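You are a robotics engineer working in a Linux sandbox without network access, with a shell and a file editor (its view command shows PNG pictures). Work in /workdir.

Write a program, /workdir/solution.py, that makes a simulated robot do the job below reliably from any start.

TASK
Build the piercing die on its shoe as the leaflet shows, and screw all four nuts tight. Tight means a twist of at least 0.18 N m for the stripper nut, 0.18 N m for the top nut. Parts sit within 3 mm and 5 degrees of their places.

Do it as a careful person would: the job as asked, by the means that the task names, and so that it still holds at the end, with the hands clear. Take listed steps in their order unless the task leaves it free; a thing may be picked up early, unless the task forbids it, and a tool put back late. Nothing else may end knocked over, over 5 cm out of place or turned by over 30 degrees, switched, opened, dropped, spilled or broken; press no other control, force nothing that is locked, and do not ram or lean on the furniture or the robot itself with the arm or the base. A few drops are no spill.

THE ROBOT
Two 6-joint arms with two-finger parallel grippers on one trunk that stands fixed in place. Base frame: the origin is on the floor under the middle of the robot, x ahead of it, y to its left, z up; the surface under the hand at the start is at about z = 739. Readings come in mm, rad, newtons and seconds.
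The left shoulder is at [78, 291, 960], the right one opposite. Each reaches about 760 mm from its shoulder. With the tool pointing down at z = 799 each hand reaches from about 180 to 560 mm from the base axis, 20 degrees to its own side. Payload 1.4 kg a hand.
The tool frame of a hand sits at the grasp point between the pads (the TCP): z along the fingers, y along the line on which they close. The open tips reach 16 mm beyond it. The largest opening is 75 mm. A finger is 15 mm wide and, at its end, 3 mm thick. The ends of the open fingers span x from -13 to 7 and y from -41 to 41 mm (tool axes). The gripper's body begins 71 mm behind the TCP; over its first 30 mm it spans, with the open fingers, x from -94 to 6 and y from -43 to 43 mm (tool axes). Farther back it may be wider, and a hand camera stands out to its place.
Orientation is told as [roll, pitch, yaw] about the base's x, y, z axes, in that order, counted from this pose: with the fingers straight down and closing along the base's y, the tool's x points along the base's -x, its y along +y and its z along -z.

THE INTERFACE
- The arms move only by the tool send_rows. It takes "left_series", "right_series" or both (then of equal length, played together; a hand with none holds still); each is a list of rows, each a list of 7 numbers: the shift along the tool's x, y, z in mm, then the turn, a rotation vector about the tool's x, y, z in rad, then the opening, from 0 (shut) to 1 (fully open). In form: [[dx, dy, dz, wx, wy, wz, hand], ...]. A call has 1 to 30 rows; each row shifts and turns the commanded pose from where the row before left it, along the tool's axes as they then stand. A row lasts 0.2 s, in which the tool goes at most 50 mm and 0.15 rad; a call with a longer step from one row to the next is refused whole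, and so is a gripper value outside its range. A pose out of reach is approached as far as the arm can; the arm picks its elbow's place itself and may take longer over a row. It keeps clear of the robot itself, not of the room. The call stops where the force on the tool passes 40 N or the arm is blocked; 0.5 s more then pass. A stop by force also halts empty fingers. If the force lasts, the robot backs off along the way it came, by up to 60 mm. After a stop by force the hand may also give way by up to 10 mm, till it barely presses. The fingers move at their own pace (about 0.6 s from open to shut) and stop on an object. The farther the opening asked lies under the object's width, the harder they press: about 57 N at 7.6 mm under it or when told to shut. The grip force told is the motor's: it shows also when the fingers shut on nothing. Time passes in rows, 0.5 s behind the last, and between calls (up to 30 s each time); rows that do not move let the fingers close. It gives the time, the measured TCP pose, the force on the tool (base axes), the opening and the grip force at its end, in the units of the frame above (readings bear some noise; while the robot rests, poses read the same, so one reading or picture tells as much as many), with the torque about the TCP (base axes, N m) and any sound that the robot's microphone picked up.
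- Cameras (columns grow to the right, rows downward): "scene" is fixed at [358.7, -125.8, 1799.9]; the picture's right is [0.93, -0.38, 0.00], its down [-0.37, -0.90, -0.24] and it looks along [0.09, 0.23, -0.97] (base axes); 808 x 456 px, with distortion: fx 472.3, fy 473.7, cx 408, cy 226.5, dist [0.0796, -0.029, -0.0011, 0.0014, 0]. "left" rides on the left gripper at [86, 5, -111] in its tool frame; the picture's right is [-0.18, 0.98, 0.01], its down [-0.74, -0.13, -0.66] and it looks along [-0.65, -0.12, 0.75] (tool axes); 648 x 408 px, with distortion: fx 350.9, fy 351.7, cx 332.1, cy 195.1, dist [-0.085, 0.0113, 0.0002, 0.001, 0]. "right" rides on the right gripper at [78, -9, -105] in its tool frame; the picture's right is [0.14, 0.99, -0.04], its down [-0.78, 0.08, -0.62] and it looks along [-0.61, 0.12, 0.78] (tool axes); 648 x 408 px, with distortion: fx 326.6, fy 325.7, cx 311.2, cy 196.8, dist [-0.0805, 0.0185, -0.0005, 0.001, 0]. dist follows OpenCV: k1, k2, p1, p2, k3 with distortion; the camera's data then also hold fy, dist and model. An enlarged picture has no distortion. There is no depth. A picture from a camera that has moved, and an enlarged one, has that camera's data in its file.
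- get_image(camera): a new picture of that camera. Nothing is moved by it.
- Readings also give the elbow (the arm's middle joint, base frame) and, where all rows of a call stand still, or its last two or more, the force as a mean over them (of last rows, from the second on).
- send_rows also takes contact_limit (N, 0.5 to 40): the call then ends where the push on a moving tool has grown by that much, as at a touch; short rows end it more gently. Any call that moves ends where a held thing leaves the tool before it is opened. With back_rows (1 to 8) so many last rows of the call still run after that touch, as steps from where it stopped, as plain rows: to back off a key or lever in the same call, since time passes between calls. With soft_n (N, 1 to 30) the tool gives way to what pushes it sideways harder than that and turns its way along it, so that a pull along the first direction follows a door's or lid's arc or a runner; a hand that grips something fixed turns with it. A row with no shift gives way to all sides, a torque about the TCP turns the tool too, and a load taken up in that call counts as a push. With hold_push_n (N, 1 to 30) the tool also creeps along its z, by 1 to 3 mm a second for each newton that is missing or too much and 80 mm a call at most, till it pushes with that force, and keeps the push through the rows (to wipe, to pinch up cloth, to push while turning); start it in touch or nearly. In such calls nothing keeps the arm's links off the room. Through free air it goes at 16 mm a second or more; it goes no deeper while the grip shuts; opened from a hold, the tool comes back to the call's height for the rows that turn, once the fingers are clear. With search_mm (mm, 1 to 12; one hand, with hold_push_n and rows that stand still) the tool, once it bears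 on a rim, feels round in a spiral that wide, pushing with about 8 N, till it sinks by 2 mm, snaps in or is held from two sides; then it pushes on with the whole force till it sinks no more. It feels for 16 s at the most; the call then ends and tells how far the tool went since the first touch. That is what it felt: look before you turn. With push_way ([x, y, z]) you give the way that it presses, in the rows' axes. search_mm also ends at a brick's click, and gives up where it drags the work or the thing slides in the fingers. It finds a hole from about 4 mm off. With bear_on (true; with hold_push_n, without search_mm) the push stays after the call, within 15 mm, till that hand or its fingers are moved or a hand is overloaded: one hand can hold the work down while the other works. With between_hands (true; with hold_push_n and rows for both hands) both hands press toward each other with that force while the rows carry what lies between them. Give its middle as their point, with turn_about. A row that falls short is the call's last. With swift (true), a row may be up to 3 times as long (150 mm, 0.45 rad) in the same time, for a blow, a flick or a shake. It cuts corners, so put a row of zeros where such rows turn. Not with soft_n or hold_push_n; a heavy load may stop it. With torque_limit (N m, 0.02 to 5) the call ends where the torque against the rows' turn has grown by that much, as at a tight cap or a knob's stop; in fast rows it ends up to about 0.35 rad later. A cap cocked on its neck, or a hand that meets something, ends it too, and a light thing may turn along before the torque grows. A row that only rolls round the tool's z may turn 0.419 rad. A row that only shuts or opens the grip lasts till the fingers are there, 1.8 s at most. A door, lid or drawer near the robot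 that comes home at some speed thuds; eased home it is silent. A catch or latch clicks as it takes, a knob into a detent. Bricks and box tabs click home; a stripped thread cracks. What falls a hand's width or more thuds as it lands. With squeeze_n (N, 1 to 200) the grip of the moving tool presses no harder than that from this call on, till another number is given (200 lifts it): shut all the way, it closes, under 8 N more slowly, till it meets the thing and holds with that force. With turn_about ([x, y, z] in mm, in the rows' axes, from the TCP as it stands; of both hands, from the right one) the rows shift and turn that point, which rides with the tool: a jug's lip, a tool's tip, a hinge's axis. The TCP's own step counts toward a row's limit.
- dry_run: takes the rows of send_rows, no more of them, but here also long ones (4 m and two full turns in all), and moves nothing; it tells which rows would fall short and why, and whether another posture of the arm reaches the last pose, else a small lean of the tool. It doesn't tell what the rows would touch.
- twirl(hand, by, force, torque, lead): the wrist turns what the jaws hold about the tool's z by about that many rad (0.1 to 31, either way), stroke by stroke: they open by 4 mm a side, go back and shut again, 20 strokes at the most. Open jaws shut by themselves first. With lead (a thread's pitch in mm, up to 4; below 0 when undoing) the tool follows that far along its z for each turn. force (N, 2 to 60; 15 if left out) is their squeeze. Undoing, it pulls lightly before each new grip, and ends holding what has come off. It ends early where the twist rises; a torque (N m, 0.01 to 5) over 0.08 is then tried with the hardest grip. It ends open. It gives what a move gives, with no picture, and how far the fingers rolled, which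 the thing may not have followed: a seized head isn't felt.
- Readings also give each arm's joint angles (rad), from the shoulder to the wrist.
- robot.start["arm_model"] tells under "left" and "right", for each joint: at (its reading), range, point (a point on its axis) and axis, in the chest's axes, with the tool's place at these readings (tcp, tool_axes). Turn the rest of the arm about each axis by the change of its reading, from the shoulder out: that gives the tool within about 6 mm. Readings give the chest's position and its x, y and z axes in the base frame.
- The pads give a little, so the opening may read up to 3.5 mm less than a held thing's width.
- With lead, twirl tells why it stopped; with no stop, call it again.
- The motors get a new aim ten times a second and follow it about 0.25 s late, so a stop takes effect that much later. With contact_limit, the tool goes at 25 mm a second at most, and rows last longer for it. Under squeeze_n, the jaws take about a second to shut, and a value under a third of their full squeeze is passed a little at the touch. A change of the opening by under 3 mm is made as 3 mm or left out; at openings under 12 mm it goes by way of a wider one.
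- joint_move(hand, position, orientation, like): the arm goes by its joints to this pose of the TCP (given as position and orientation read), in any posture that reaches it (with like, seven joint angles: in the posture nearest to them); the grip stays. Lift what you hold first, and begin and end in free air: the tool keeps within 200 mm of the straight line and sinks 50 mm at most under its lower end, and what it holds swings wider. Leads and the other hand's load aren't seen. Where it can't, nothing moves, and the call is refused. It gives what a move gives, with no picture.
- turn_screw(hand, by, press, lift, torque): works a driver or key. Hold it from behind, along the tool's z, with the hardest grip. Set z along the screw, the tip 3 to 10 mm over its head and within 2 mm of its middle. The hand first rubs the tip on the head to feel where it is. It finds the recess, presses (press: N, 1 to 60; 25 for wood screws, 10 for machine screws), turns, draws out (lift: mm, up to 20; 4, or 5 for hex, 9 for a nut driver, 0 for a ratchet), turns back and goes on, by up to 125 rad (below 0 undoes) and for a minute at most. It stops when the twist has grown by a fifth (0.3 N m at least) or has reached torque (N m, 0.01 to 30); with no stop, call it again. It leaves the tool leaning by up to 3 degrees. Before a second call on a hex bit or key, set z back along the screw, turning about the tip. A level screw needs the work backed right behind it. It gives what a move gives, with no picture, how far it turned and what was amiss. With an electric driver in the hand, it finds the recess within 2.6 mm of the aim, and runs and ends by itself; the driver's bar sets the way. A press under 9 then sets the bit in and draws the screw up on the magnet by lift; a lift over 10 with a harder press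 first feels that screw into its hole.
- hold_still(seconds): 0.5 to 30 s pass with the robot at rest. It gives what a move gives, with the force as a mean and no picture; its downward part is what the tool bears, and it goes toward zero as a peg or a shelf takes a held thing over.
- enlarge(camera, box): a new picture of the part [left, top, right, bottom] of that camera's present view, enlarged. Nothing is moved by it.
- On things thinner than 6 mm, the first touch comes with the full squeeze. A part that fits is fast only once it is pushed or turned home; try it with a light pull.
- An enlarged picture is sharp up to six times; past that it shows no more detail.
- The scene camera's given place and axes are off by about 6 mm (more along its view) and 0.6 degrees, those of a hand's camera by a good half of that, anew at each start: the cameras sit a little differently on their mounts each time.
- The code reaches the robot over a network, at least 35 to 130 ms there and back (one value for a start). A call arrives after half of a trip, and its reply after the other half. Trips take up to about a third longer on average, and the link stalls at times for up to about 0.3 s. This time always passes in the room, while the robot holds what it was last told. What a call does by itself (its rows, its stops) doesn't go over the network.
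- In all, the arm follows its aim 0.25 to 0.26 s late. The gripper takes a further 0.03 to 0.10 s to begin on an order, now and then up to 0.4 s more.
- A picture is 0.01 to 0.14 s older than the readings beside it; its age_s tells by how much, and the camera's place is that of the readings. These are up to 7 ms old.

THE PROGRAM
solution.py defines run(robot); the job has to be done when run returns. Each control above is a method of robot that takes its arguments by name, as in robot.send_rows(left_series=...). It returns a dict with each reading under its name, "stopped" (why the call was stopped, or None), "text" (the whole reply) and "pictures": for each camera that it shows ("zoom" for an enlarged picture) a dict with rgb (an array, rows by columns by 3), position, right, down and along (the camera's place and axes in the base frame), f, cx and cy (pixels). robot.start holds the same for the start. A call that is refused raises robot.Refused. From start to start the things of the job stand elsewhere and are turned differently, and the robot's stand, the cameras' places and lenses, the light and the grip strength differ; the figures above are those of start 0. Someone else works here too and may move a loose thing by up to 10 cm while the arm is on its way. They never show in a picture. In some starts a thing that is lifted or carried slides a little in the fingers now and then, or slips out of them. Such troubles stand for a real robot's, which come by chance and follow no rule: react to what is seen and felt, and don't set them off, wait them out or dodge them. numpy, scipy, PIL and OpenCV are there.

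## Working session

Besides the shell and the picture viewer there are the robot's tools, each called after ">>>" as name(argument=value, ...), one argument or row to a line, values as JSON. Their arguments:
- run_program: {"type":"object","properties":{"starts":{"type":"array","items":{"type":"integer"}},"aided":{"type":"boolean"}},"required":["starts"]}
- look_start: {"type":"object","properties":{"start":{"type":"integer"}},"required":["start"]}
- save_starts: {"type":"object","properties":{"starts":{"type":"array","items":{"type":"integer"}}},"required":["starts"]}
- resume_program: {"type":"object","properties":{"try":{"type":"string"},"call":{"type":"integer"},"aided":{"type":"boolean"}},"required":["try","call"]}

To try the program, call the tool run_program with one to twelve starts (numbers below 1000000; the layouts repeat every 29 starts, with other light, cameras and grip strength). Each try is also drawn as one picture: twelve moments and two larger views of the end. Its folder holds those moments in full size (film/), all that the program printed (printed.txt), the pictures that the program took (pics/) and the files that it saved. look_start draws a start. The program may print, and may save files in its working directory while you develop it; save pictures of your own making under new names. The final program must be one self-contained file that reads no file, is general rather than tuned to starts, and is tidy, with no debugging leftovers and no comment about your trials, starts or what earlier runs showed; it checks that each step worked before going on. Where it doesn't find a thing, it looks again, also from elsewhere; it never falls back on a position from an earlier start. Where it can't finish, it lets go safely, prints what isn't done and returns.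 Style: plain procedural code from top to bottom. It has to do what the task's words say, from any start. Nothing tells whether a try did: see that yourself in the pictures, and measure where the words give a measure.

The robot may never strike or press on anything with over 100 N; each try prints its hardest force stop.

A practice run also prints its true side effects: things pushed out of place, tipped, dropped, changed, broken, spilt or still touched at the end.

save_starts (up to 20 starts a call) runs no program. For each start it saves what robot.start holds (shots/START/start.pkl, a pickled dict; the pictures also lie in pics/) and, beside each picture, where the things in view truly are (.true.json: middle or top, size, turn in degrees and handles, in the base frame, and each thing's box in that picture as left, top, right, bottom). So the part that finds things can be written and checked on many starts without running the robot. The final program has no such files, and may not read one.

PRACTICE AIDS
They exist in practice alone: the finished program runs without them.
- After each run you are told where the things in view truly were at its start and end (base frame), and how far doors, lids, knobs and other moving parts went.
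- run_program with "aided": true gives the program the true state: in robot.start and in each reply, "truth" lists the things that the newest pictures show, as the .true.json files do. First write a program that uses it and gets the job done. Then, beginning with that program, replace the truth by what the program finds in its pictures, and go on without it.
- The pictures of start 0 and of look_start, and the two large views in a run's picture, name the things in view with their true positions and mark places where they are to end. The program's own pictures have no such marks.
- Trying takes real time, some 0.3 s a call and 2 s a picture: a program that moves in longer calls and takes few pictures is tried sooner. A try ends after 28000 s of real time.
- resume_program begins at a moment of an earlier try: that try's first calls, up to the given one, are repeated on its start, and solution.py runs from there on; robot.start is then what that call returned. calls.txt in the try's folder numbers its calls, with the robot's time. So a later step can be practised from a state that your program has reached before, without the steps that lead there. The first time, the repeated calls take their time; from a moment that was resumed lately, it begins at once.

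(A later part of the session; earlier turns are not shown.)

View /workdir/tmp/a.png

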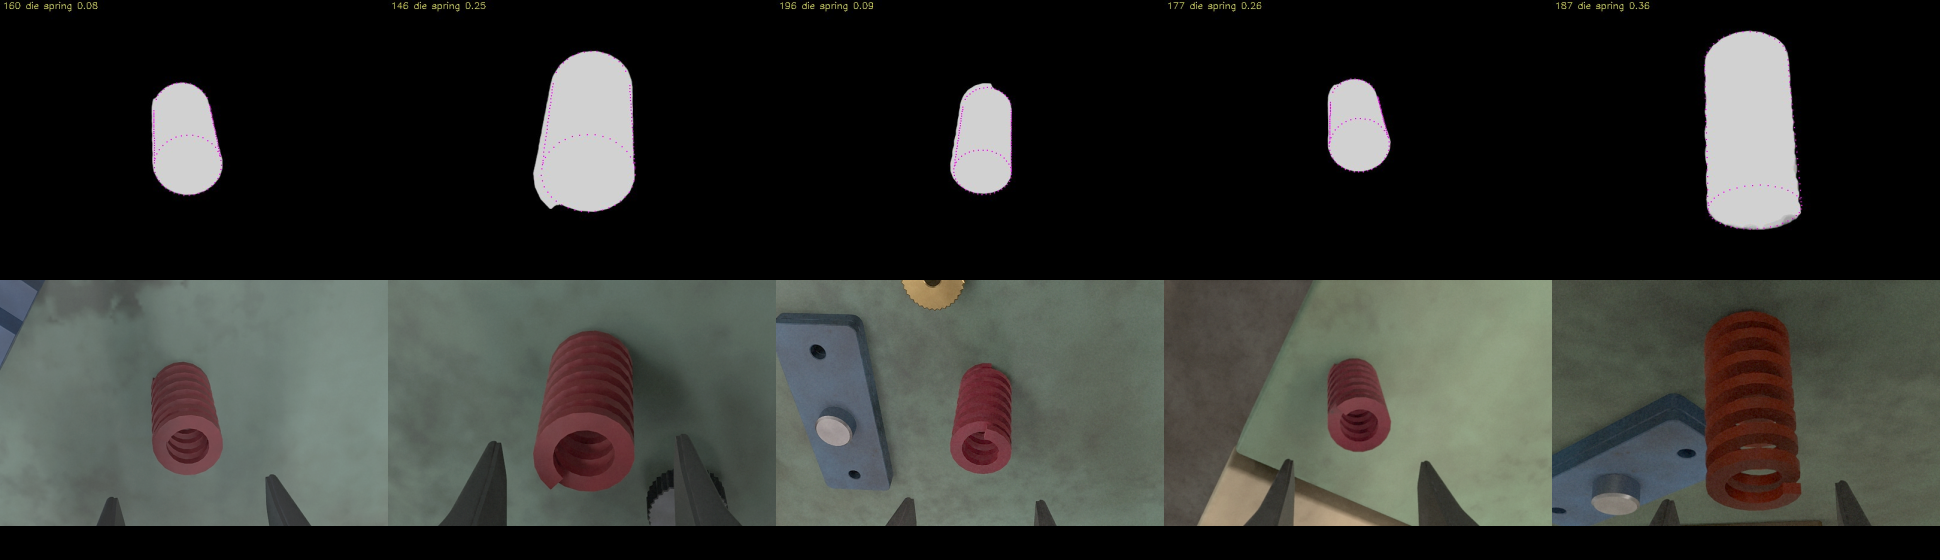

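```bash
cd /workdir && f(){ echo "== $1"; awk -F'[][ ]' "\$2>=$2 && \$2<=$3" runs/$1/log.txt | grep -E "$5" | cut -c1-$4; }; f 036_start8 228 262 125 . | grep -v steer | tail -n +4 | head -40;  f 036_start8 262 325 110 "miss|bear" | head -12; grep CALIB runs/036_start8/log.txt | cut -c1-200
```

```text
[231 353]    fit [93] shoe share 0.63 216 d [ 0.91  1.09  4.1   0.05 -0.15 -0.19]
[231 353]    fit [94] shoe share 0.41 212 d [ 3.07  3.79  1.85 -0.3  -1.47 -0.37]
[232 353]    height 0.28 95
[232 353] DONE stripper plate 0 wall 550
[232 353] CHECKPOINT 4 call 232
[232 353] FIT guide pillar 66
[232 353] GRIP guide pillar(585,374,7.7 y117 l0) left cost 1.14 take (582,373,814 y7 t20) give (472,115,812 y-85 t20)
[233 358]    travel right (270,-430,974 y-29 t9) miss [ 1.6  0.9 -1.4  0.2 -0.2  0.1]
[234 362]    travel left (582,373,886 y7 t20) miss [-1.2 -0.8  0.  -0.2  0.2 -0.1]
[235 362]    fit [96] guide pillar share 0.35 118 d [2.35 0.29 1.79 0.   0.   0.  ]
[235 362]    fit [97] guide pillar share 0.35 118 d [2.35 0.28 1.79 0.   0.   0.  ]
[235 362]    fit [98] guide pillar share 0.35 118 d [2.4  0.28 1.75 0.   0.   0.  ]
[239 366]    fit [99] guide pillar share 0.36 118 d [-0.65 -1.07 -0.05  0.    0.    0.  ]
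[242 368]    fit [100] guide pillar share 0.47 114 d [ 0.01 -0.53 -2.7   0.   -0.    0.  ]
[244 371]   gripped 12.4 of 13.37 guide pillar(587,372,6.7 y117 l0)
[246 373]    fit [101] guide pillar share 0.36 94 d [-3.29  0.34 -4.06 -0.11  1.88 -0.01]
[246 373]    fit [102] guide pillar share 0.52 96 d [-0.62  0.64 -7.42  0.07  1.58 -0.01]
[246 373]    fit [103] guide pillar share 0.65 101 d [ -4.26   0.03 -10.27  -0.53   4.51  -0.04]
[246 373]    fit [104] guide pillar share 0.42 69 d [ 3.29  1.12  3.45  0.37  0.33 -0.05]
[246 373]    fit [105] guide pillar share 0.39 101 d [-2.29 -0.85  0.4  -1.57 -0.68 -0.41]
[246 373]    fit [106] guide pillar share 0.36 81 d [ 0.51  1.74  2.66  1.39  2.22 -0.46]
[247 379]    travel left (472,112,855 y-85 t18) miss [ 0.7 -0.3  0.1  0.1 -0.1 -0.1]
[248 379]    fit [107] shoe share 0.83 164 d [-0.97 -1.28 -2.99  0.08  0.06 -0.02]
[248 379]    fit [108] shoe share 0.76 161 d [-1.11 -1.29 -2.69 -0.1   0.16 -0.13]
[248 379]    fit [109] shoe share 0.83 164 d [-0.98 -1.27 -2.99  0.09  0.06 -0.02]
[249 379]    fit [110] guide pillar share 0.72 100 d [ 0.02 -1.53 -0.03 -0.04  0.15  0.  ]
[251 381]    fit [111] shoe share 0.81 150 d [ 0.18  1.11  0.06  0.07 -0.07  0.13]
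[252 381]    fit [112] guide pillar share 0.77 101 d [-0.15 -1.67 -1.82 -0.96 -0.07 -0.  ]
[252 381]   miss [ -1.    0.5 -24.7   1.   -0.   -0.1] axis [ -1.   -0.  -25.4] push 0.0
[254 383]    fit [113] shoe share 0.81 127 d [-1.15 -1.19 -0.84  0.02 -0.04 -0.1 ]
[255 383]    fit [114] guide pillar share 0.69 85 d [-0.1  -0.58 -0.78  0.16  0.13 -0.  ]
[255 383]   miss [ -0.   -2.5 -15.8   0.2  -0.1  -0.1] axis [ -0.1  -0.1 -12.7] push 7.03
[257 386]    fit [115] shoe share 0.8 126 d [-0.43 -0.52 -0.12  0.07 -0.07  0.04]
[258 386]    fit [116] guide pillar share 0.62 85 d [-0.18 -1.73  0.39 -0.56  0.19 -0.  ]
[258 386]   miss [  0.   -2.2 -17.2   0.2  -0.   -0.1] axis [ -0.   -0.1 -14.5] push 11.29
[261 390]    fit [117] shoe share 0.83 126 d [-0.56  0.12 -0.5  -0.1  -0.1   0.49]
[262 390]    fit [118] guide pillar share 0.66 84 d [ 0.19 -1.08 -0.22 -0.4  -0.    0.  ]
[262 390]   miss [  0.   -2.  -17.5   0.3  -0.3   0.4] axis [ -0.   -0.1 -15. ] push 13.11
== 036_start8
[262 390]   miss [  0.   -2.  -17.5   0.3  -0.3   0.4] axis [ -0.   -0.1 -15. ] push 13.11
[265 393]   miss [ -0.1  -1.8 -18.3   0.   -0.    0.1] axis [ -0.1  -0.  -16. ] push 14.63
[268 396]   miss [ -0.1  -1.6 -18.   -0.6  -0.3   0.3] axis [ -0.1  -0.  -16. ] push 10.67
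[271 398]   miss [ -0.2  -1.3 -17.5  -0.5  -0.    0.3] axis [ -0.3  -0.  -15.9] push 11.71
[274 401]   miss [  0.2  -1.5 -17.9  -0.8  -0.3   0.6] axis [  0.1  -0.  -16. ] push 9.36
[277 404]   miss [ -0.1  -1.2 -17.5  -0.8  -0.3   0.7] axis [ -0.1  -0.  -16. ] push 8.76
[280 406]   miss [ -0.1  -1.  -17.1  -0.9  -0.4   0.6] axis [ -0.1  -0.  -15.9] push 11.48
[283 409]   miss [  0.1  -1.8 -17.1  -1.7  -0.3   0.7] axis [  0.   -0.  -14.8] push 10.53
[286 412]   miss [ -0.1  -1.8 -17.3  -1.5  -0.1   0.9] axis [ -0.1  -0.  -15.1] push 10.22
[289 415]   miss [  0.   -1.7 -16.2  -1.5  -0.    0.7] axis [ -0.  -0. -14.] push 10.87
[292 417]   miss [ -0.2  -2.1 -15.6  -0.9  -0.2   0.7] axis [ -0.2  -0.1 -13. ] push 10.57
[35 48] CALIB left True 13 off [-0.    0.61  0.11  0.66  2.3  -3.68] mount [ 2.57 -0.94  0.83  0.32  0.15  0.14] k 0.9691 table 743.83 shoe(471,53,0.0 y85 l0)
[68 94] CALIB right True 26 off [ 0.35  0.32  0.48  0.53 -0.98 -2.07] mount [ 2.96 -1.92  3.91  0.28  0.33  0.02] k 0.9685 table 743.85 shoe(468,49,0.0 y85 l0)
```

```bash
cd /workdir && python3 dev/sh.py 4 036_start8 100 101 103 112 114 116 118 128
```

```text
(no output)
```

View /workdir/tmp/a.png

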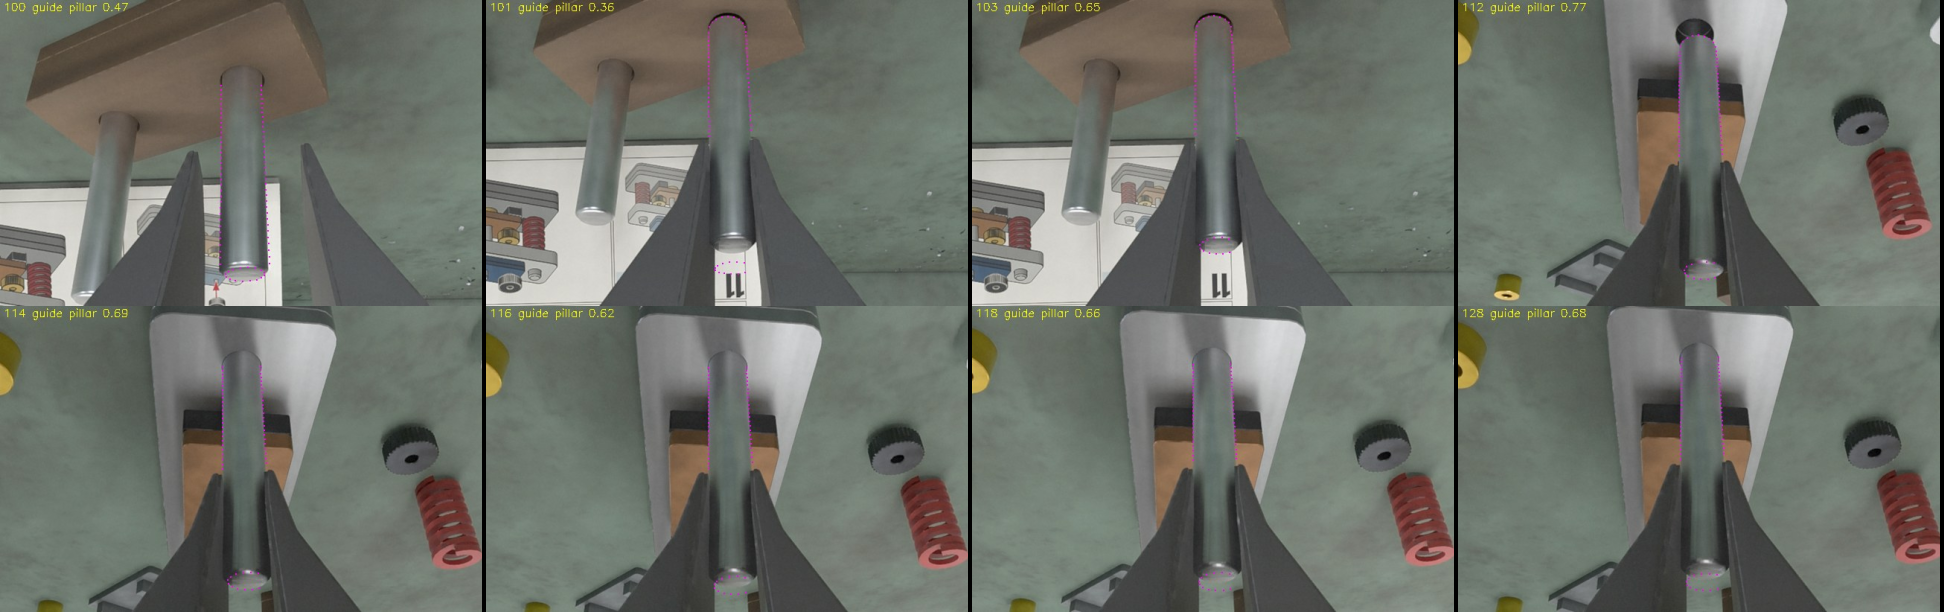

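```bash
cd /workdir && cat > dev/ms.sh <<'E'
#!/bin/bash
# ms.sh run from to : compact list of misses
echo "== $1"; awk -F'[][ ]' "\$2>=$2 && \$2<=$3" /workdir/runs/$1/log.txt | grep -E " miss \[.*axis|bear|GRIP|RAISE|height|FIND|WORK|match" | sed -E 's/^\[([0-9]+) [0-9]+\] +/\1 /; s/ +/ /g; s/\[ /[/g; s/miss //; s/axis //; s/push /p/; s/over floor/of/' | cut -c1-120
E
chmod +x dev/ms.sh; dev/ms.sh 036_start2 312 380; dev/ms.sh 036_start19 238 290; dev/ms.sh 036_start13 240 265; dev/ms.sh 036_start10 355 380;  dev/ms.sh 036_start17 225 290
```

```text
== 036_start2
317 height 0.29 139
317 GRIP guide pillar(625,49,8.5 y90 l0) left cost 3.68 take (619,52,809 y-20 t40) give (475,26,809 y-76 t40)
337 [1.4 1.5 -25.3 -0.7 -0.4 1.1] [1.6 0.3 -25.9] p0.0
340 [0.8 -3.7 -21.4 -0.2 -1.3 0.8] [0.2 -0.2 -19.6] p10.67
343 [0.4 -2.3 -21. -1.1 -1.3 0.9] [0.1 -0. -19.9] p11.99
346 [0.3 -1.8 -19.2 -2.7 -1. 1.2] [0. -0. -18.3] p11.32
349 [0.3 -2. -18.8 -3.7 -1.1 0.9] [-0. -0. -17.8] p11.89
352 [0.5 -3.1 -18.3 -4.5 -1. 0.8] [0. -0. -16.7] p11.37
355 [0.7 -4.1 -19. -4.6 -1.3 0.7] [0.1 -0.5 -17.3] p10.91
358 [0.7 -4.2 -18.7 -5.1 -1.4 0.4] [0.1 -0.7 -16.9] p11.07
361 [0.4 -2.8 -19. -4.9 -1.5 0.8] [-0. -0. -17.7] p10.97
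364 [0.5 -2.7 -20.1 -5.5 -0.9 0.6] [0. -0. -18.9] p8.48
367 [0.2 -1.1 -19.7 -5.1 -1. 0.5] [0. -0. -19.2] p9.9
370 [0.2 -0.5 -19.4 -5.3 -0.9 0.7] [0.1 0. -19.2] p9.27
373 [0.2 -0.7 -19.5 -5.5 -1.1 1.1] [0.1 0. -19.2] p6.91
376 [0.5 -1.4 -19.6 -5.6 -1.5 1.1] [0.2 0. -19.2] p8.96
379 [0.3 -0.2 -19.1 -5.4 -1.9 1.2] [0.2 0. -19.1] p9.87
== 036_start19
239 height -0.34 100
239 GRIP guide pillar(487,351,7.5 y107 l0) left cost 0.23 take (487,351,809 y-53 t5) give (347,133,805 y-30 t5)
254 [-0.4 -0.2 -24.8 0.2 0.2 -0.2] [-0.2 -0.3 -25.1] p0.0
258 [0.1 -0.4 -9.1 0.3 0.1 -0.5] [-0.2 -0.3 -8.7] p0.55
259 bear 1 10 13.19 of 2.35
261 [-0.4 -0.2 -3.1 0.5 0.7 -0.4] [-0.2 -0.3 -3.4] p13.19
262 bear 1 18 24.22 of 1.93
265 [-0.3 -0.1 -2.7 0.5 0.7 -0.3] [-0.1 -0.2 -3.1] p14.16
266 bear 1 28 29.47 of -0.87
269 [0.7 -0.4 -2.3 0.5 0.5 -0.3] [0. -0. -1.] p15.16
269 WORK True 18
275 height 8.88 124
276 height 13.27 125
276 RAISE inspect Unfinished the guide pillar does not go home at inspect 312
276 GRIP guide pillar(347,134,16.2 y130 l0) left cost 1.7 take (346,134,818 y-80 t5) give (347,134,804 y-30 t5)
287 [0.8 -0.9 -2.3 -0.6 0.9 0.8] [-0.2 -0.4 -0.6] p10.14
288 bear 1 18 24.84 of 1.3
== 036_start13
242 [-0.1 -0. -7.7 0. -0.1 -0.3] [-0.1 -0.1 -7.8] p10.6
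244 bear 2 18 21.0 of 0.58
246 [-0.1 0.8 -3. 0.8 0.1 0. ] [0.4 0.4 -3.6] p21.0
250 bear 4 28 30.14 of -3.02
253 [-0.3 0.6 -0.5 1. 0.4 -0.1] [0.1 0.1 -1.1] p19.49
253 WORK True 34
259 FIND_DIE shoe
261 match_die True shoe(441,-40,-4.4 y-63 l0) 124 cpu 0.47
262 height 4.33 125
263 height 3.65 126
263 RAISE inspect Unfinished the guide pillar does not go home at inspect 312
263 GRIP guide pillar(473,-104,3.6 y67 l1) right cost 1.21 take (474,-104,809 y-43 t1) give (473,-103,806 y107 t0)
== 036_start10
355 [-0.8 0.9 -18.1 0.1 -0.5 -0.1] [-0.1 -0.1 -18.7] p10.64
359 [-0.3 0.7 -8.9 -0.2 -1.2 0.9] [0.1 0.1 -9.3] p-0.02
362 bear 3 10 11.05 of -0.97
364 [-0.3 1.1 -1.3 -0.6 -0.9 0.5] [0.3 0.2 -1.9] p11.05
366 bear 2 18 18.09 of -0.42
368 [-0.3 1.2 -0.7 -0.8 -1.6 0.5] [0.3 0.2 -1.3] p18.09
368 WORK True 23
374 FIND_DIE shoe
376 match_die True shoe(501,-106,-2.8 y88 l0) 164 cpu 0.44
377 RAISE height_on_Missing guide pillar at height_on_axis 297
378 RAISE height_on_Missing guide pillar at height_on_axis 297
== 036_start17
249 [-2.2 -0.3 -30.6 0.6 1.2 0.1] [-0.7 -1.1 -31.9] p0.0
253 [-0.8 0.7 -10.8 0.3 0.3 0.1] [0.1 0.2 -11.6] p1.04
254 bear 1 10 15.37 of 7.93
256 [-0.8 0.8 -10.7 0.3 0.4 0. ] [0.1 0.3 -11.6] p15.37
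259 bear 3 28 28.19 of 5.3
262 RAISE miss_of Unfinished the shoe is out of sight at miss_of 187
270 [2.2 -1.9 -32.7 -0.1 -0.2 -1.5] [-0.2 -0.5 -30.4] p0.0
274 [-1.2 0.9 -10.9 -0.1 0.1 -1.3] [0. 0.1 -12. ] p-0.63
275 bear 1 10 14.85 of 7.59
277 [-1.1 0.6 -10.6 -0.3 -0.1 -1.3] [-0. 0. -11.5] p14.85
278 bear 1 18 22.96 of 8.54
281 [-1.1 0.6 -9.9 -0.2 -0.4 -1.9] [-0. 0. -10.9] p16.43
285 bear 4 28 28.39 of -0.57
288 RAISE miss_of Unfinished the shoe is out of sight at miss_of 187
```

```bash
cd /workdir && g(){ awk -F'[][ ]' "\$2>=$2 && \$2<=$3" runs/$1/log.txt | grep -E " fit |travel" | cut -c1-110; }; g 036_start19 268 275; g 036_start13 257 259; g 036_start10 372 374; g 036_start17 255 262; g 036_start2 366 367
```

```text
[268 379]    fit [119] shoe share 0.89 86 d [ 0.13  0.59  0.01 -0.1  -0.01  0.13]
[269 379]    fit [120] guide pillar share 0.75 52 d [ 0.1   0.19 -0.02  0.13  0.07  0.  ]
[273 387]    travel left (349,124,884 y-80 t15) miss [-0.3 -0.3  0.3  0.1  0.   0. ]
[274 387]    fit [121] shoe share 0.88 101 d [-0.4  -1.45  1.22 -0.01 -0.31 -0.27]
[274 387]    fit [122] shoe share 0.88 101 d [-0.41 -1.45  1.23 -0.02 -0.3  -0.27]
[274 387]    fit [123] shoe share 0.88 101 d [-0.41 -1.45  1.22 -0.02 -0.3  -0.27]
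[258 344]    travel left (469,-92,892 y-80 t40) miss [ 0.8  0.4 -1.   0.2 -0.3  0.5]
[259 344]    fit [121] shoe share 0.33 10 d [ 0.75 -4.2  -0.09 -0.02  0.01 -0.9 ]
[259 344]    fit [122] shoe share 0.75 10 d [ 1.94 -6.78  0.45 -0.01  0.   -0.02]
[259 344]    fit [123] shoe share 0.23 10 d [-1.64 -2.92  0.04 -0.01  0.01  0.33]
[373 504]    travel left (478,-160,871 y-20 t50) miss [ 0.1  1.8 -1.  -0.1 -0.2 -0.1]
[374 504]    fit [161] shoe share 0.3 17 d [ 6.66  3.91  0.52 -0.07 -0.15  2.58]
[374 504]    fit [162] shoe share 0.26 19 d [ 6.37  0.63 -0.37 -0.06 -0.24  3.76]
[374 504]    fit [163] shoe share 0.29 19 d [ 6.2   4.06  0.79 -0.11 -0.18  2.58]
[255 356]    fit [124] shoe share 0.61 215 d [-0.17  1.38 -2.78 -0.15 -0.16  0.07]
[256 356]    fit [125] guide pillar share 0.82 59 d [-0.58  0.6   0.08  0.24  0.15  0.  ]
[261 363]    fit [126] shoe share 0.2 234 d [-0.1  -3.4   2.16 -0.47 -0.76 -0.73]
[262 363]    fit [127] shoe share 0.24 234 d [ 0.31 -3.36  2.91 -0.45 -1.33 -1.07]
[262 363]    fit [128] shoe share 0.19 256 d [-4.22 -1.9   6.63 -1.07 -0.63 -1.34]
[262 363]    fit [129] shoe share 0.3 207 d [ 3.65 -4.62 -1.42 -0.2  -0.59 -1.59]
[366 504]    fit [175] shoe share 0.41 122 d [-0.32  0.35 -0.27 -0.27  0.41  0.06]
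[367 504]    fit [176] guide pillar share 0.42 66 d [-0.47  2.97  0.44  1.27  0.44  0.  ]
```

```bash
cd /workdir && python3 dev/sh.py 4 036_start19 120 121 124 036_start13 122 125 036_start17 124 126 036_start2 175
```

```text
(no output)
```

View /workdir/tmp/a.png

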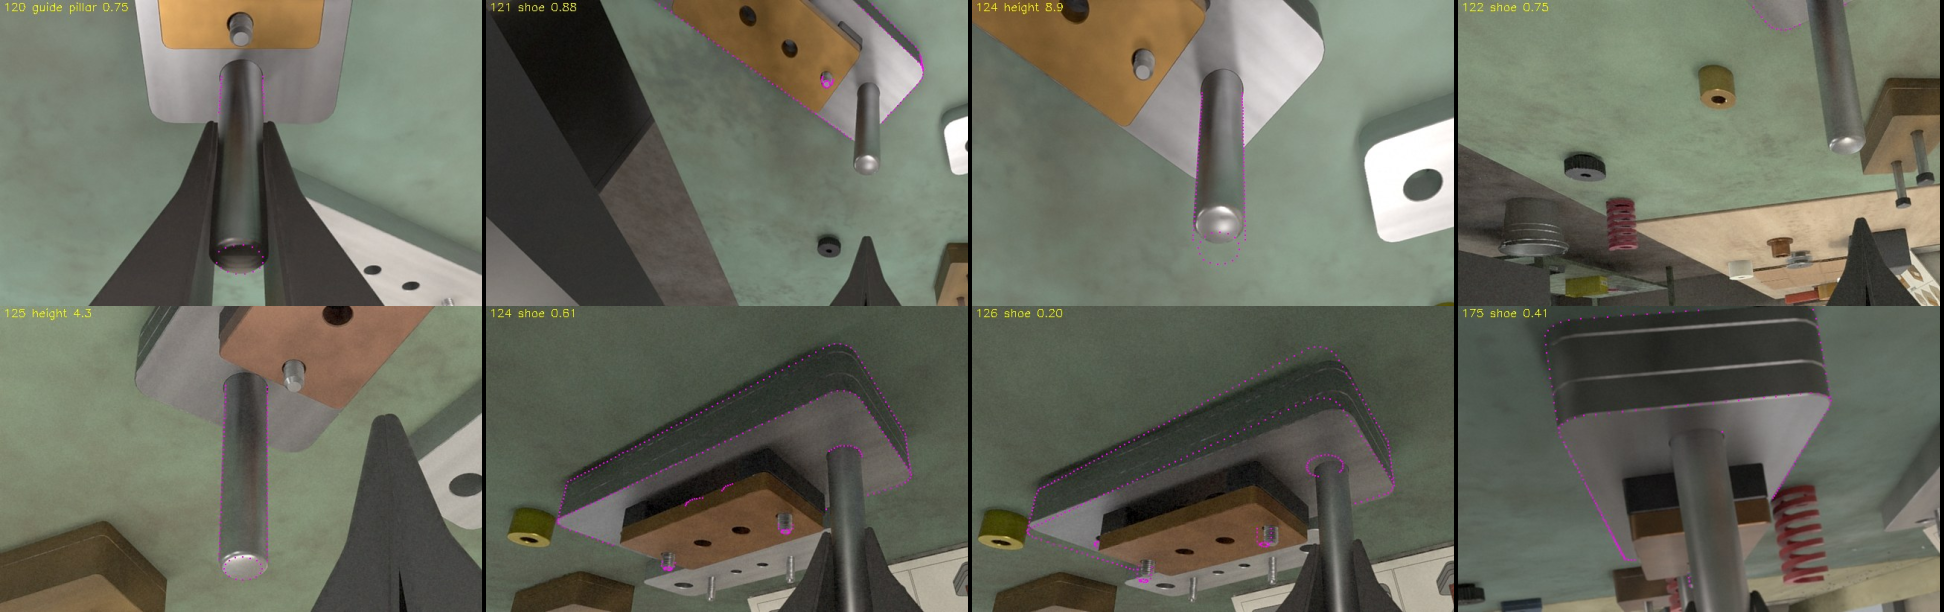

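```bash
cd /workdir && g(){ awk -F'[][ ]' "\$2>=$2 && \$2<=$3" runs/$1/log.txt | grep -E " fit |travel|GRIP" | cut -c1-125; }; g 036_start4 476 494 | awk 'NR<2||NR>6'; g 036_start14 430 447 | grep -E "GRIP|shoe";  g 036_start7 530 556 | grep -E "GRIP|shoe"; grep -n "def viewpoint" -A8 src/50_calib.py
```

```text
[476 568]    fit [297] punch plate share 0.75 206 d [ 0.58 -3.36 -1.04 -0.   -0.   -0.46]
[487 582]    travel left (367,49,856 y-82 t15) miss [-0.1  2.7 -1.8  0.5  0.3 -0.3]
[488 582]    fit [303] shoe share 0.92 58 d [-0.22 -0.93  2.59 -0.21  0.35  0.16]
[488 582]    fit [304] shoe share 0.91 58 d [-0.21 -0.94  2.59 -0.21  0.35  0.17]
[488 582]    fit [305] shoe share 0.92 58 d [-0.22 -0.93  2.6  -0.21  0.35  0.17]
[489 582]    fit [306] punch plate share 0.57 222 d [ 0.22  0.78  0.57 -0.01  0.    0.24]
[491 584]    fit [307] shoe share 1.0 29 d [ 0.49  2.33 -0.47  0.01 -0.    0.17]
[493 587]    fit [308] shoe share 0.0 0 d [0. 0. 0. 0. 0. 0.]
[494 587]    fit [309] shoe share 0.0 0 d [0. 0. 0. 0. 0. 0.]
[494 587]    fit [310] shoe share 0.0 0 d [0. 0. 0. 0. 0. 0.]
[494 587]    fit [311] shoe share 0.0 0 d [0. 0. 0. 0. 0. 0.]
[441 592]    fit [248] shoe share 0.55 75 d [-0.15  2.55  4.87  0.5   0.43  0.17]
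[441 592]    fit [249] shoe share 0.31 75 d [-2.09 -0.21  5.72  1.29  0.1  -0.16]
[441 592]    fit [250] shoe share 0.56 75 d [-0.18  2.54  4.9   0.5   0.45  0.16]
[444 594]    fit [252] shoe share 0.98 41 d [ 1.12 -1.03 -1.76  0.02  0.   -0.35]
[446 597]    fit [253] shoe share 0.0 0 d [0. 0. 0. 0. 0. 0.]
[447 597]    fit [254] shoe share 0.0 0 d [0. 0. 0. 0. 0. 0.]
[447 597]    fit [255] shoe share 0.0 0 d [0. 0. 0. 0. 0. 0.]
[447 597]    fit [256] shoe share 0.16 6 d [11.4   2.71 -2.67  0.04  0.    0.1 ]
[533 806]    fit [285] shoe share 0.79 150 d [ 3.43  0.11  0.42  0.27 -0.2   0.38]
[533 806]    fit [286] shoe share 0.56 146 d [-8.83  1.08 -0.34 -0.21  0.23  0.31]
[533 806]    fit [287] shoe share 0.79 150 d [ 3.42  0.11  0.42  0.27 -0.2   0.38]
[534 806] GRIP punch plate(519,145,-0.0 y107 l0) left cost 0.9 take (519,147,753 y-73 t15) give (405,84,822 y-5 t15)
[550 825]    fit [295] shoe share 0.79 69 d [-2.29 -0.42  1.72  0.55 -0.11 -0.41]
[550 825]    fit [296] shoe share 0.79 69 d [-2.3  -0.41  1.74  0.55 -0.11 -0.42]
[550 825]    fit [297] shoe share 0.78 69 d [-2.28 -0.42  1.71  0.55 -0.12 -0.41]
[553 826]    fit [299] shoe share 0.98 31 d [-0.73 -0.13 -0.09  0.   -0.    0.01]
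[555 829]    fit [300] shoe share 0.0 0 d [0. 0. 0. 0. 0. 0.]
[556 829]    fit [301] shoe share 0.0 0 d [0. 0. 0. 0. 0. 0.]
[556 829]    fit [302] shoe share 0.0 0 d [0. 0. 0. 0. 0. 0.]
[556 829]    fit [303] shoe share 0.0 0 d [0. 0. 0. 0. 0. 0.]
34:def viewpoint(arm, place, yaw, tilt, height):
35-    """The tool's pose, so high over a place, from which its camera sees the place clear of the fingers."""
36-    axes = tool_axes(yaw, tilt)
37-    window = np.array([40., 0., 16.])
38-    sight = axes @ (window - arm.mount[:3, 3])
39-    return frame(place - axes @ window + sight * (height + (axes @ window)[2]) / sight[2], axes)
40-
41-
42-def park(arm):
```

```bash
cd /workdir && wc src/*.py && cat solution.py && cat dev/hooks.py
```

```text
  102   318  2458 src/10_base.py
  111   935  6262 src/20_parts.py
  251  1759 13198 src/30_arm.py
  308  2173 16728 src/40_vision.py
  158   960  8023 src/50_calib.py
  314  2110 16582 src/55_survey.py
  164  1231  9341 src/60_plan.py
  386  2327 16903 src/70_handle.py
  113   537  4663 src/80_job.py
 1907 12350 94158 total
SRC='/workdir/tmp/src_036'
exec(open('/workdir/dev/hooks.py').read())
D.limit=3000
_build=build
def build(step,place):
    if step.kind not in('die button','stripper nut') and not fitted('top nut'): _build(step,place)
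run=guarded(job)
# development hooks: logging, truth, pictures
import glob,pickle,time,os,sys,traceback
for _f in sorted(glob.glob(SRC+'/*.py')): exec(compile(open(_f).read(),_f,'exec'))
np.set_printoptions(precision=2,suppress=True,linewidth=200)
from PIL import Image
D=Record(calls=0,log=None,truth={},clock=0,npic=0,save=True,t0=time.time(),lastreply=None,verbose=False)
def log(*a):
    if D.log is None: D.log=open('log.txt','w')
    print('[%d %.0f]'%(D.calls,D.clock),*[round(float(x),2) if isinstance(x,(float,np.floating)) else x for x in a],file=D.log,flush=True)
def deg(d): return np.r_[d[:3],np.degrees(d[3:])]
STD=('stopped','text','clock','chest position','chest axes','pictures','truth','arm_model')
class Wrap:
    def __init__(s,r): s.r=r;s.start=r.start;s.Refused=r.Refused
    def __getattr__(s,n):
        def f(**k):
            D.calls+=1
            if time.time()-D.t0>getattr(D,'limit',1e9): raise RuntimeError('dev time limit')
            r=getattr(s.r,n)(**k)
            D.clock=r.get('clock',D.clock)
            if 'truth' in r: D.truth=r['truth']
            ex={a:b for a,b in r.items() if a not in STD and not a.startswith(('left_','right_')) and 'joints allow' not in a}
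            if 'left_position' in r: D.lastreply=r
            if r.get('stopped') or (ex and n not in('enlarge','get_image')): log('  !',n,r.get('stopped'),ex)
            return r
        return f
def draw(view,edges):
    im=(255*(view.rgb/255.)**.7).astype(np.uint8)
    for p in edges:
        q=np.round(p).astype(int)
        if 0<=q[0]<im.shape[1]-1 and 0<=q[1]<im.shape[0]-1: im[q[1]:q[1]+2,q[0]:q[0]+2]=(255,0,255)
    return im
def sheet(ims,name,cols=3):
    ims=[cv2.resize(i,ims[0].shape[1::-1]) for i in ims]
    while len(ims)%cols: ims.append(ims[0]*0)
    Image.fromarray(np.vstack([np.hstack(ims[i:i+cols]) for i in range(0,len(ims),cols)])).save(name)
def snap(view,edges,label):
    D.npic+=1
    if D.save:
        os.makedirs('dbg',exist_ok=True)
        im=draw(view,edges);cv2.putText(im,'%d %s'%(D.npic,label),(4,14),0,.5,(255,255,0),1)
        cv2.imwrite('dbg/%04d.jpg'%D.npic,im[...,::-1],[1,88])
    return D.npic
_fit_thing=fit_thing
def fit_thing(views,thing,spread,*a,**k):
    f=_fit_thing(views,thing,spread,*a,**k)
    if getattr(D,'quiet',0): return f
    ids=[]
    for v in views:
        p,w=visible_edges(v,thing,f.pose,obstacles(thing),2.)
        ids.append(snap(v,edge_pixels(v,f.pose,p,w)[0] if len(p) else [],'%s %.2f'%(thing.kind,f.share)))
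    log('   fit',ids,thing.kind,'share',f.share,f.count,'d',deg(difference(thing.pose,f.pose)))
    return f
_sight_fingers=sight_fingers
def sight_fingers(arm,views):
    f=_sight_fingers(arm,views)
    ids=[snap(v,edge_pixels(v,f.pose,*finger_edges(v.opening))[0],'fingers') for v in views]
    for v in views: v.levels={}
    if D.verbose: pickle.dump(views,open('fingers_%s.pkl'%arm.hand,'wb'))
    log('fingers',arm.hand,ids,f.share,f.pose[:3,3],np.sqrt(np.diag(f.covariance))[:3]);return f
def checkpoint(name):
    w={k:v for k,v in vars(world).items() if k!='robot'}
    pickle.dump((w,arms),open('state_%s.pkl'%name,'wb'));log('CHECKPOINT',name,'call',D.calls)
def restore(robot,path):
    w,a=pickle.load(open(path,'rb'));vars(world).update(w,robot=robot);arms.update(a);cv2.setNumThreads(1)
def truth_pose(t): return upright(t['centre'][:2]+[t['foot_top_z'][0]],np.radians(t['yaw']))
def truth_things(tr):
    L=[new_thing(t['name'].replace('die shoe','shoe'),truth_pose(t)) for t in tr]
    for k in('guide pillar','headed punch'):
        a,b=[t.pose[:3,3] for t in L if t.kind==k]
        L.append(new_thing('rack',upright(np.r_[(a+b)[:2]/2,L[0].pose[2,3]],np.arctan2(*(a-b)[1::-1]))))
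    return L
def guarded(f):
    def run(robot):
        try: f(Wrap(robot))
        except Exception: log(traceback.format_exc());print('EXC',traceback.format_exc().splitlines()[-1])
        log('end cpu',time.process_time(),'wall',time.time()-D.t0,'MB',__import__('resource').getrusage(0).ru_maxrss//1000)
    return run

def wrap(name,after=None,before=None,quiet=False):
    inner=globals()[name]
    def f(*a,**k):
        if before: before(*a,**k)
        n=D.calls;t=time.process_time();D.quiet=getattr(D,'quiet',0)+quiet
        try: r=inner(*a,**k)
        except (Missing,Unfinished) as e:
            if not hasattr(e,'told'):
                e.told=1;tb=traceback.extract_tb(e.__traceback__)[-1]
                log('RAISE',name,type(e).__name__,getattr(e.args[0],'kind',e.args[0]),'at',tb.name,tb.lineno)
            raise
        finally: D.quiet-=quiet
        D.n=D.calls-n;D.cpu=time.process_time()-t
        if after: after(r,*a,**k)
        return r
    globals()[name]=f
def show(view,thing,label):
    p,w=visible_edges(view,thing,thing.pose,obstacles(thing),2.)
    return snap(view,edge_pixels(view,thing.pose,p,w)[0] if len(p) else [],label)
def brief(t): return '%s(%.0f,%.0f,%.1f y%.0f l%.0f)'%(t.kind,*t.pose[:2,3],t.pose[2,3]-world.table,np.degrees(yaw_of(t.pose)),np.degrees(lean_of(t.pose)))
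def tool(p): return '(%.0f,%.0f,%.0f y%.0f t%.0f)'%(*p[:3,3],np.degrees(yaw_of(p)),np.degrees(np.pi-lean_of(p)))
def _keep(v,*a,**k): D.view=v
wrap('look_at',_keep)
wrap('travel',lambda r,arm,goal:log('   travel',arm.hand,tool(goal),'miss',deg(difference(goal,arm.pose)).round(1)))
wrap('steer',lambda r,arm,goal,*a,**k:log('   steer',D.n,deg(difference(goal,arm.pose)).round(1)))
wrap('match_die',lambda r,view,base:log('match_die',r,brief(base),show(view,base,'match'),'cpu',D.cpu),quiet=True)
wrap('proposals',quiet=True)
wrap('merged',lambda r,f:r and log('cand',r[0].kind,' '.join('%s w%.0f s%.3f'%(brief(t)[len(t.kind):],t.worth,t.size) for t in r[:5])))
wrap('lying_about',lambda r,view,kind,*a:log('lying',[brief(t) for t in r],show(view,r[0],'lying') if r else snap(view,[],'none')))
wrap('height_on_axis',lambda r,arm,thing,*a:log('   height',r,show(D.view,thing,'height %.1f'%r)),quiet=True)
wrap('calibrate',lambda r,arm:log('CALIB',arm.hand,r,len(world.sightings),'off',np.degrees(arm.offset),'mount',deg(arm.mount_error),'k %.4f'%world.scale,'table',world.table,brief(world.shoe)))
wrap('survey',lambda r:(log('SURVEY',[brief(t) for t in world.things],'lacking',[s.kind for s in STEPS if lacking(s.kind)]),checkpoint('survey')))
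wrap('seek',lambda r,kind,lost:log('SEEK found',brief(world.things[-1])),lambda kind,lost:log('SEEK',kind,lost and brief(lost)))
wrap('find_die',None,lambda base,arm=None:log('FIND_DIE',base.kind))
wrap('grip_part',lambda r,g:log('  gripped',g.arm.opening,'of',g.width,brief(g.thing)),
     lambda g:log('GRIP',brief(g.thing),g.arm.hand,'cost',g.cost,'take',tool(g.thing.pose@g.frame),'give',tool(g.goal@g.frame)))
wrap('press_on_top',lambda r,*a:log('  pressed',D.n))
wrap('bear_down',lambda r,arm,force,floor:log('   bear',D.n,force,push_of(arm),'over floor',arm.pose[2,3]-floor))
wrap('work_in',lambda r,*a:log('  WORK',r,D.n))
wrap('miss_of',lambda r,arm,base,seat,*a:log('  miss',deg(r).round(1),'axis',on_axis(arm,r).round(1),'push',push_of(arm)))
wrap('set_down',lambda r,arm,goal:log('  set down'),lambda arm,goal:log('SET_DOWN',goal[:3,3]))
wrap('insert',lambda r,*a:log('  inserted'))
wrap('start_nut',lambda r,*a:log('  nut started'))
wrap('stroke',lambda r,arm,nut,sweep,squeeze,pace:log('  stroke',sweep,squeeze,'twist %.3f'%r,'F',arm.force))
wrap('screw_down',lambda r,*a:log('  tight'))
wrap('inspect')
wrap('choose_grasp')
wrap('fit_part',lambda r,step,place:log('DONE',step.kind,place,'wall %.0f'%(time.time()-D.t0)),lambda step,place:log('FIT',step.kind,place))
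wrap('build',lambda r,step,place:checkpoint('%d'%len(fitted())))
job=run
def carry_on(robot,path,until=None):
    restore(robot,path)
    for step in STEPS:
        base=fitted(step.base)[0]
        for place in sorted(step.places,key=lambda x:-carry(base.pose,[x,0,0])[0])[len(fitted(step.kind)):]:
            if until and len(fitted())>=until: return
            build(step,place)
def where(kind):
    tr=world.robot.r.get_image(camera='scene').get('truth',[]);D.calls+=1
    tr=tr if isinstance(tr,list) else sum(tr.values(),[])
    log('TRUTH',kind,[(t['centre'],t.get('tilt')) for t in tr if t['name']==kind])
wrap('seek',None,lambda kind,lost:where(kind))
```

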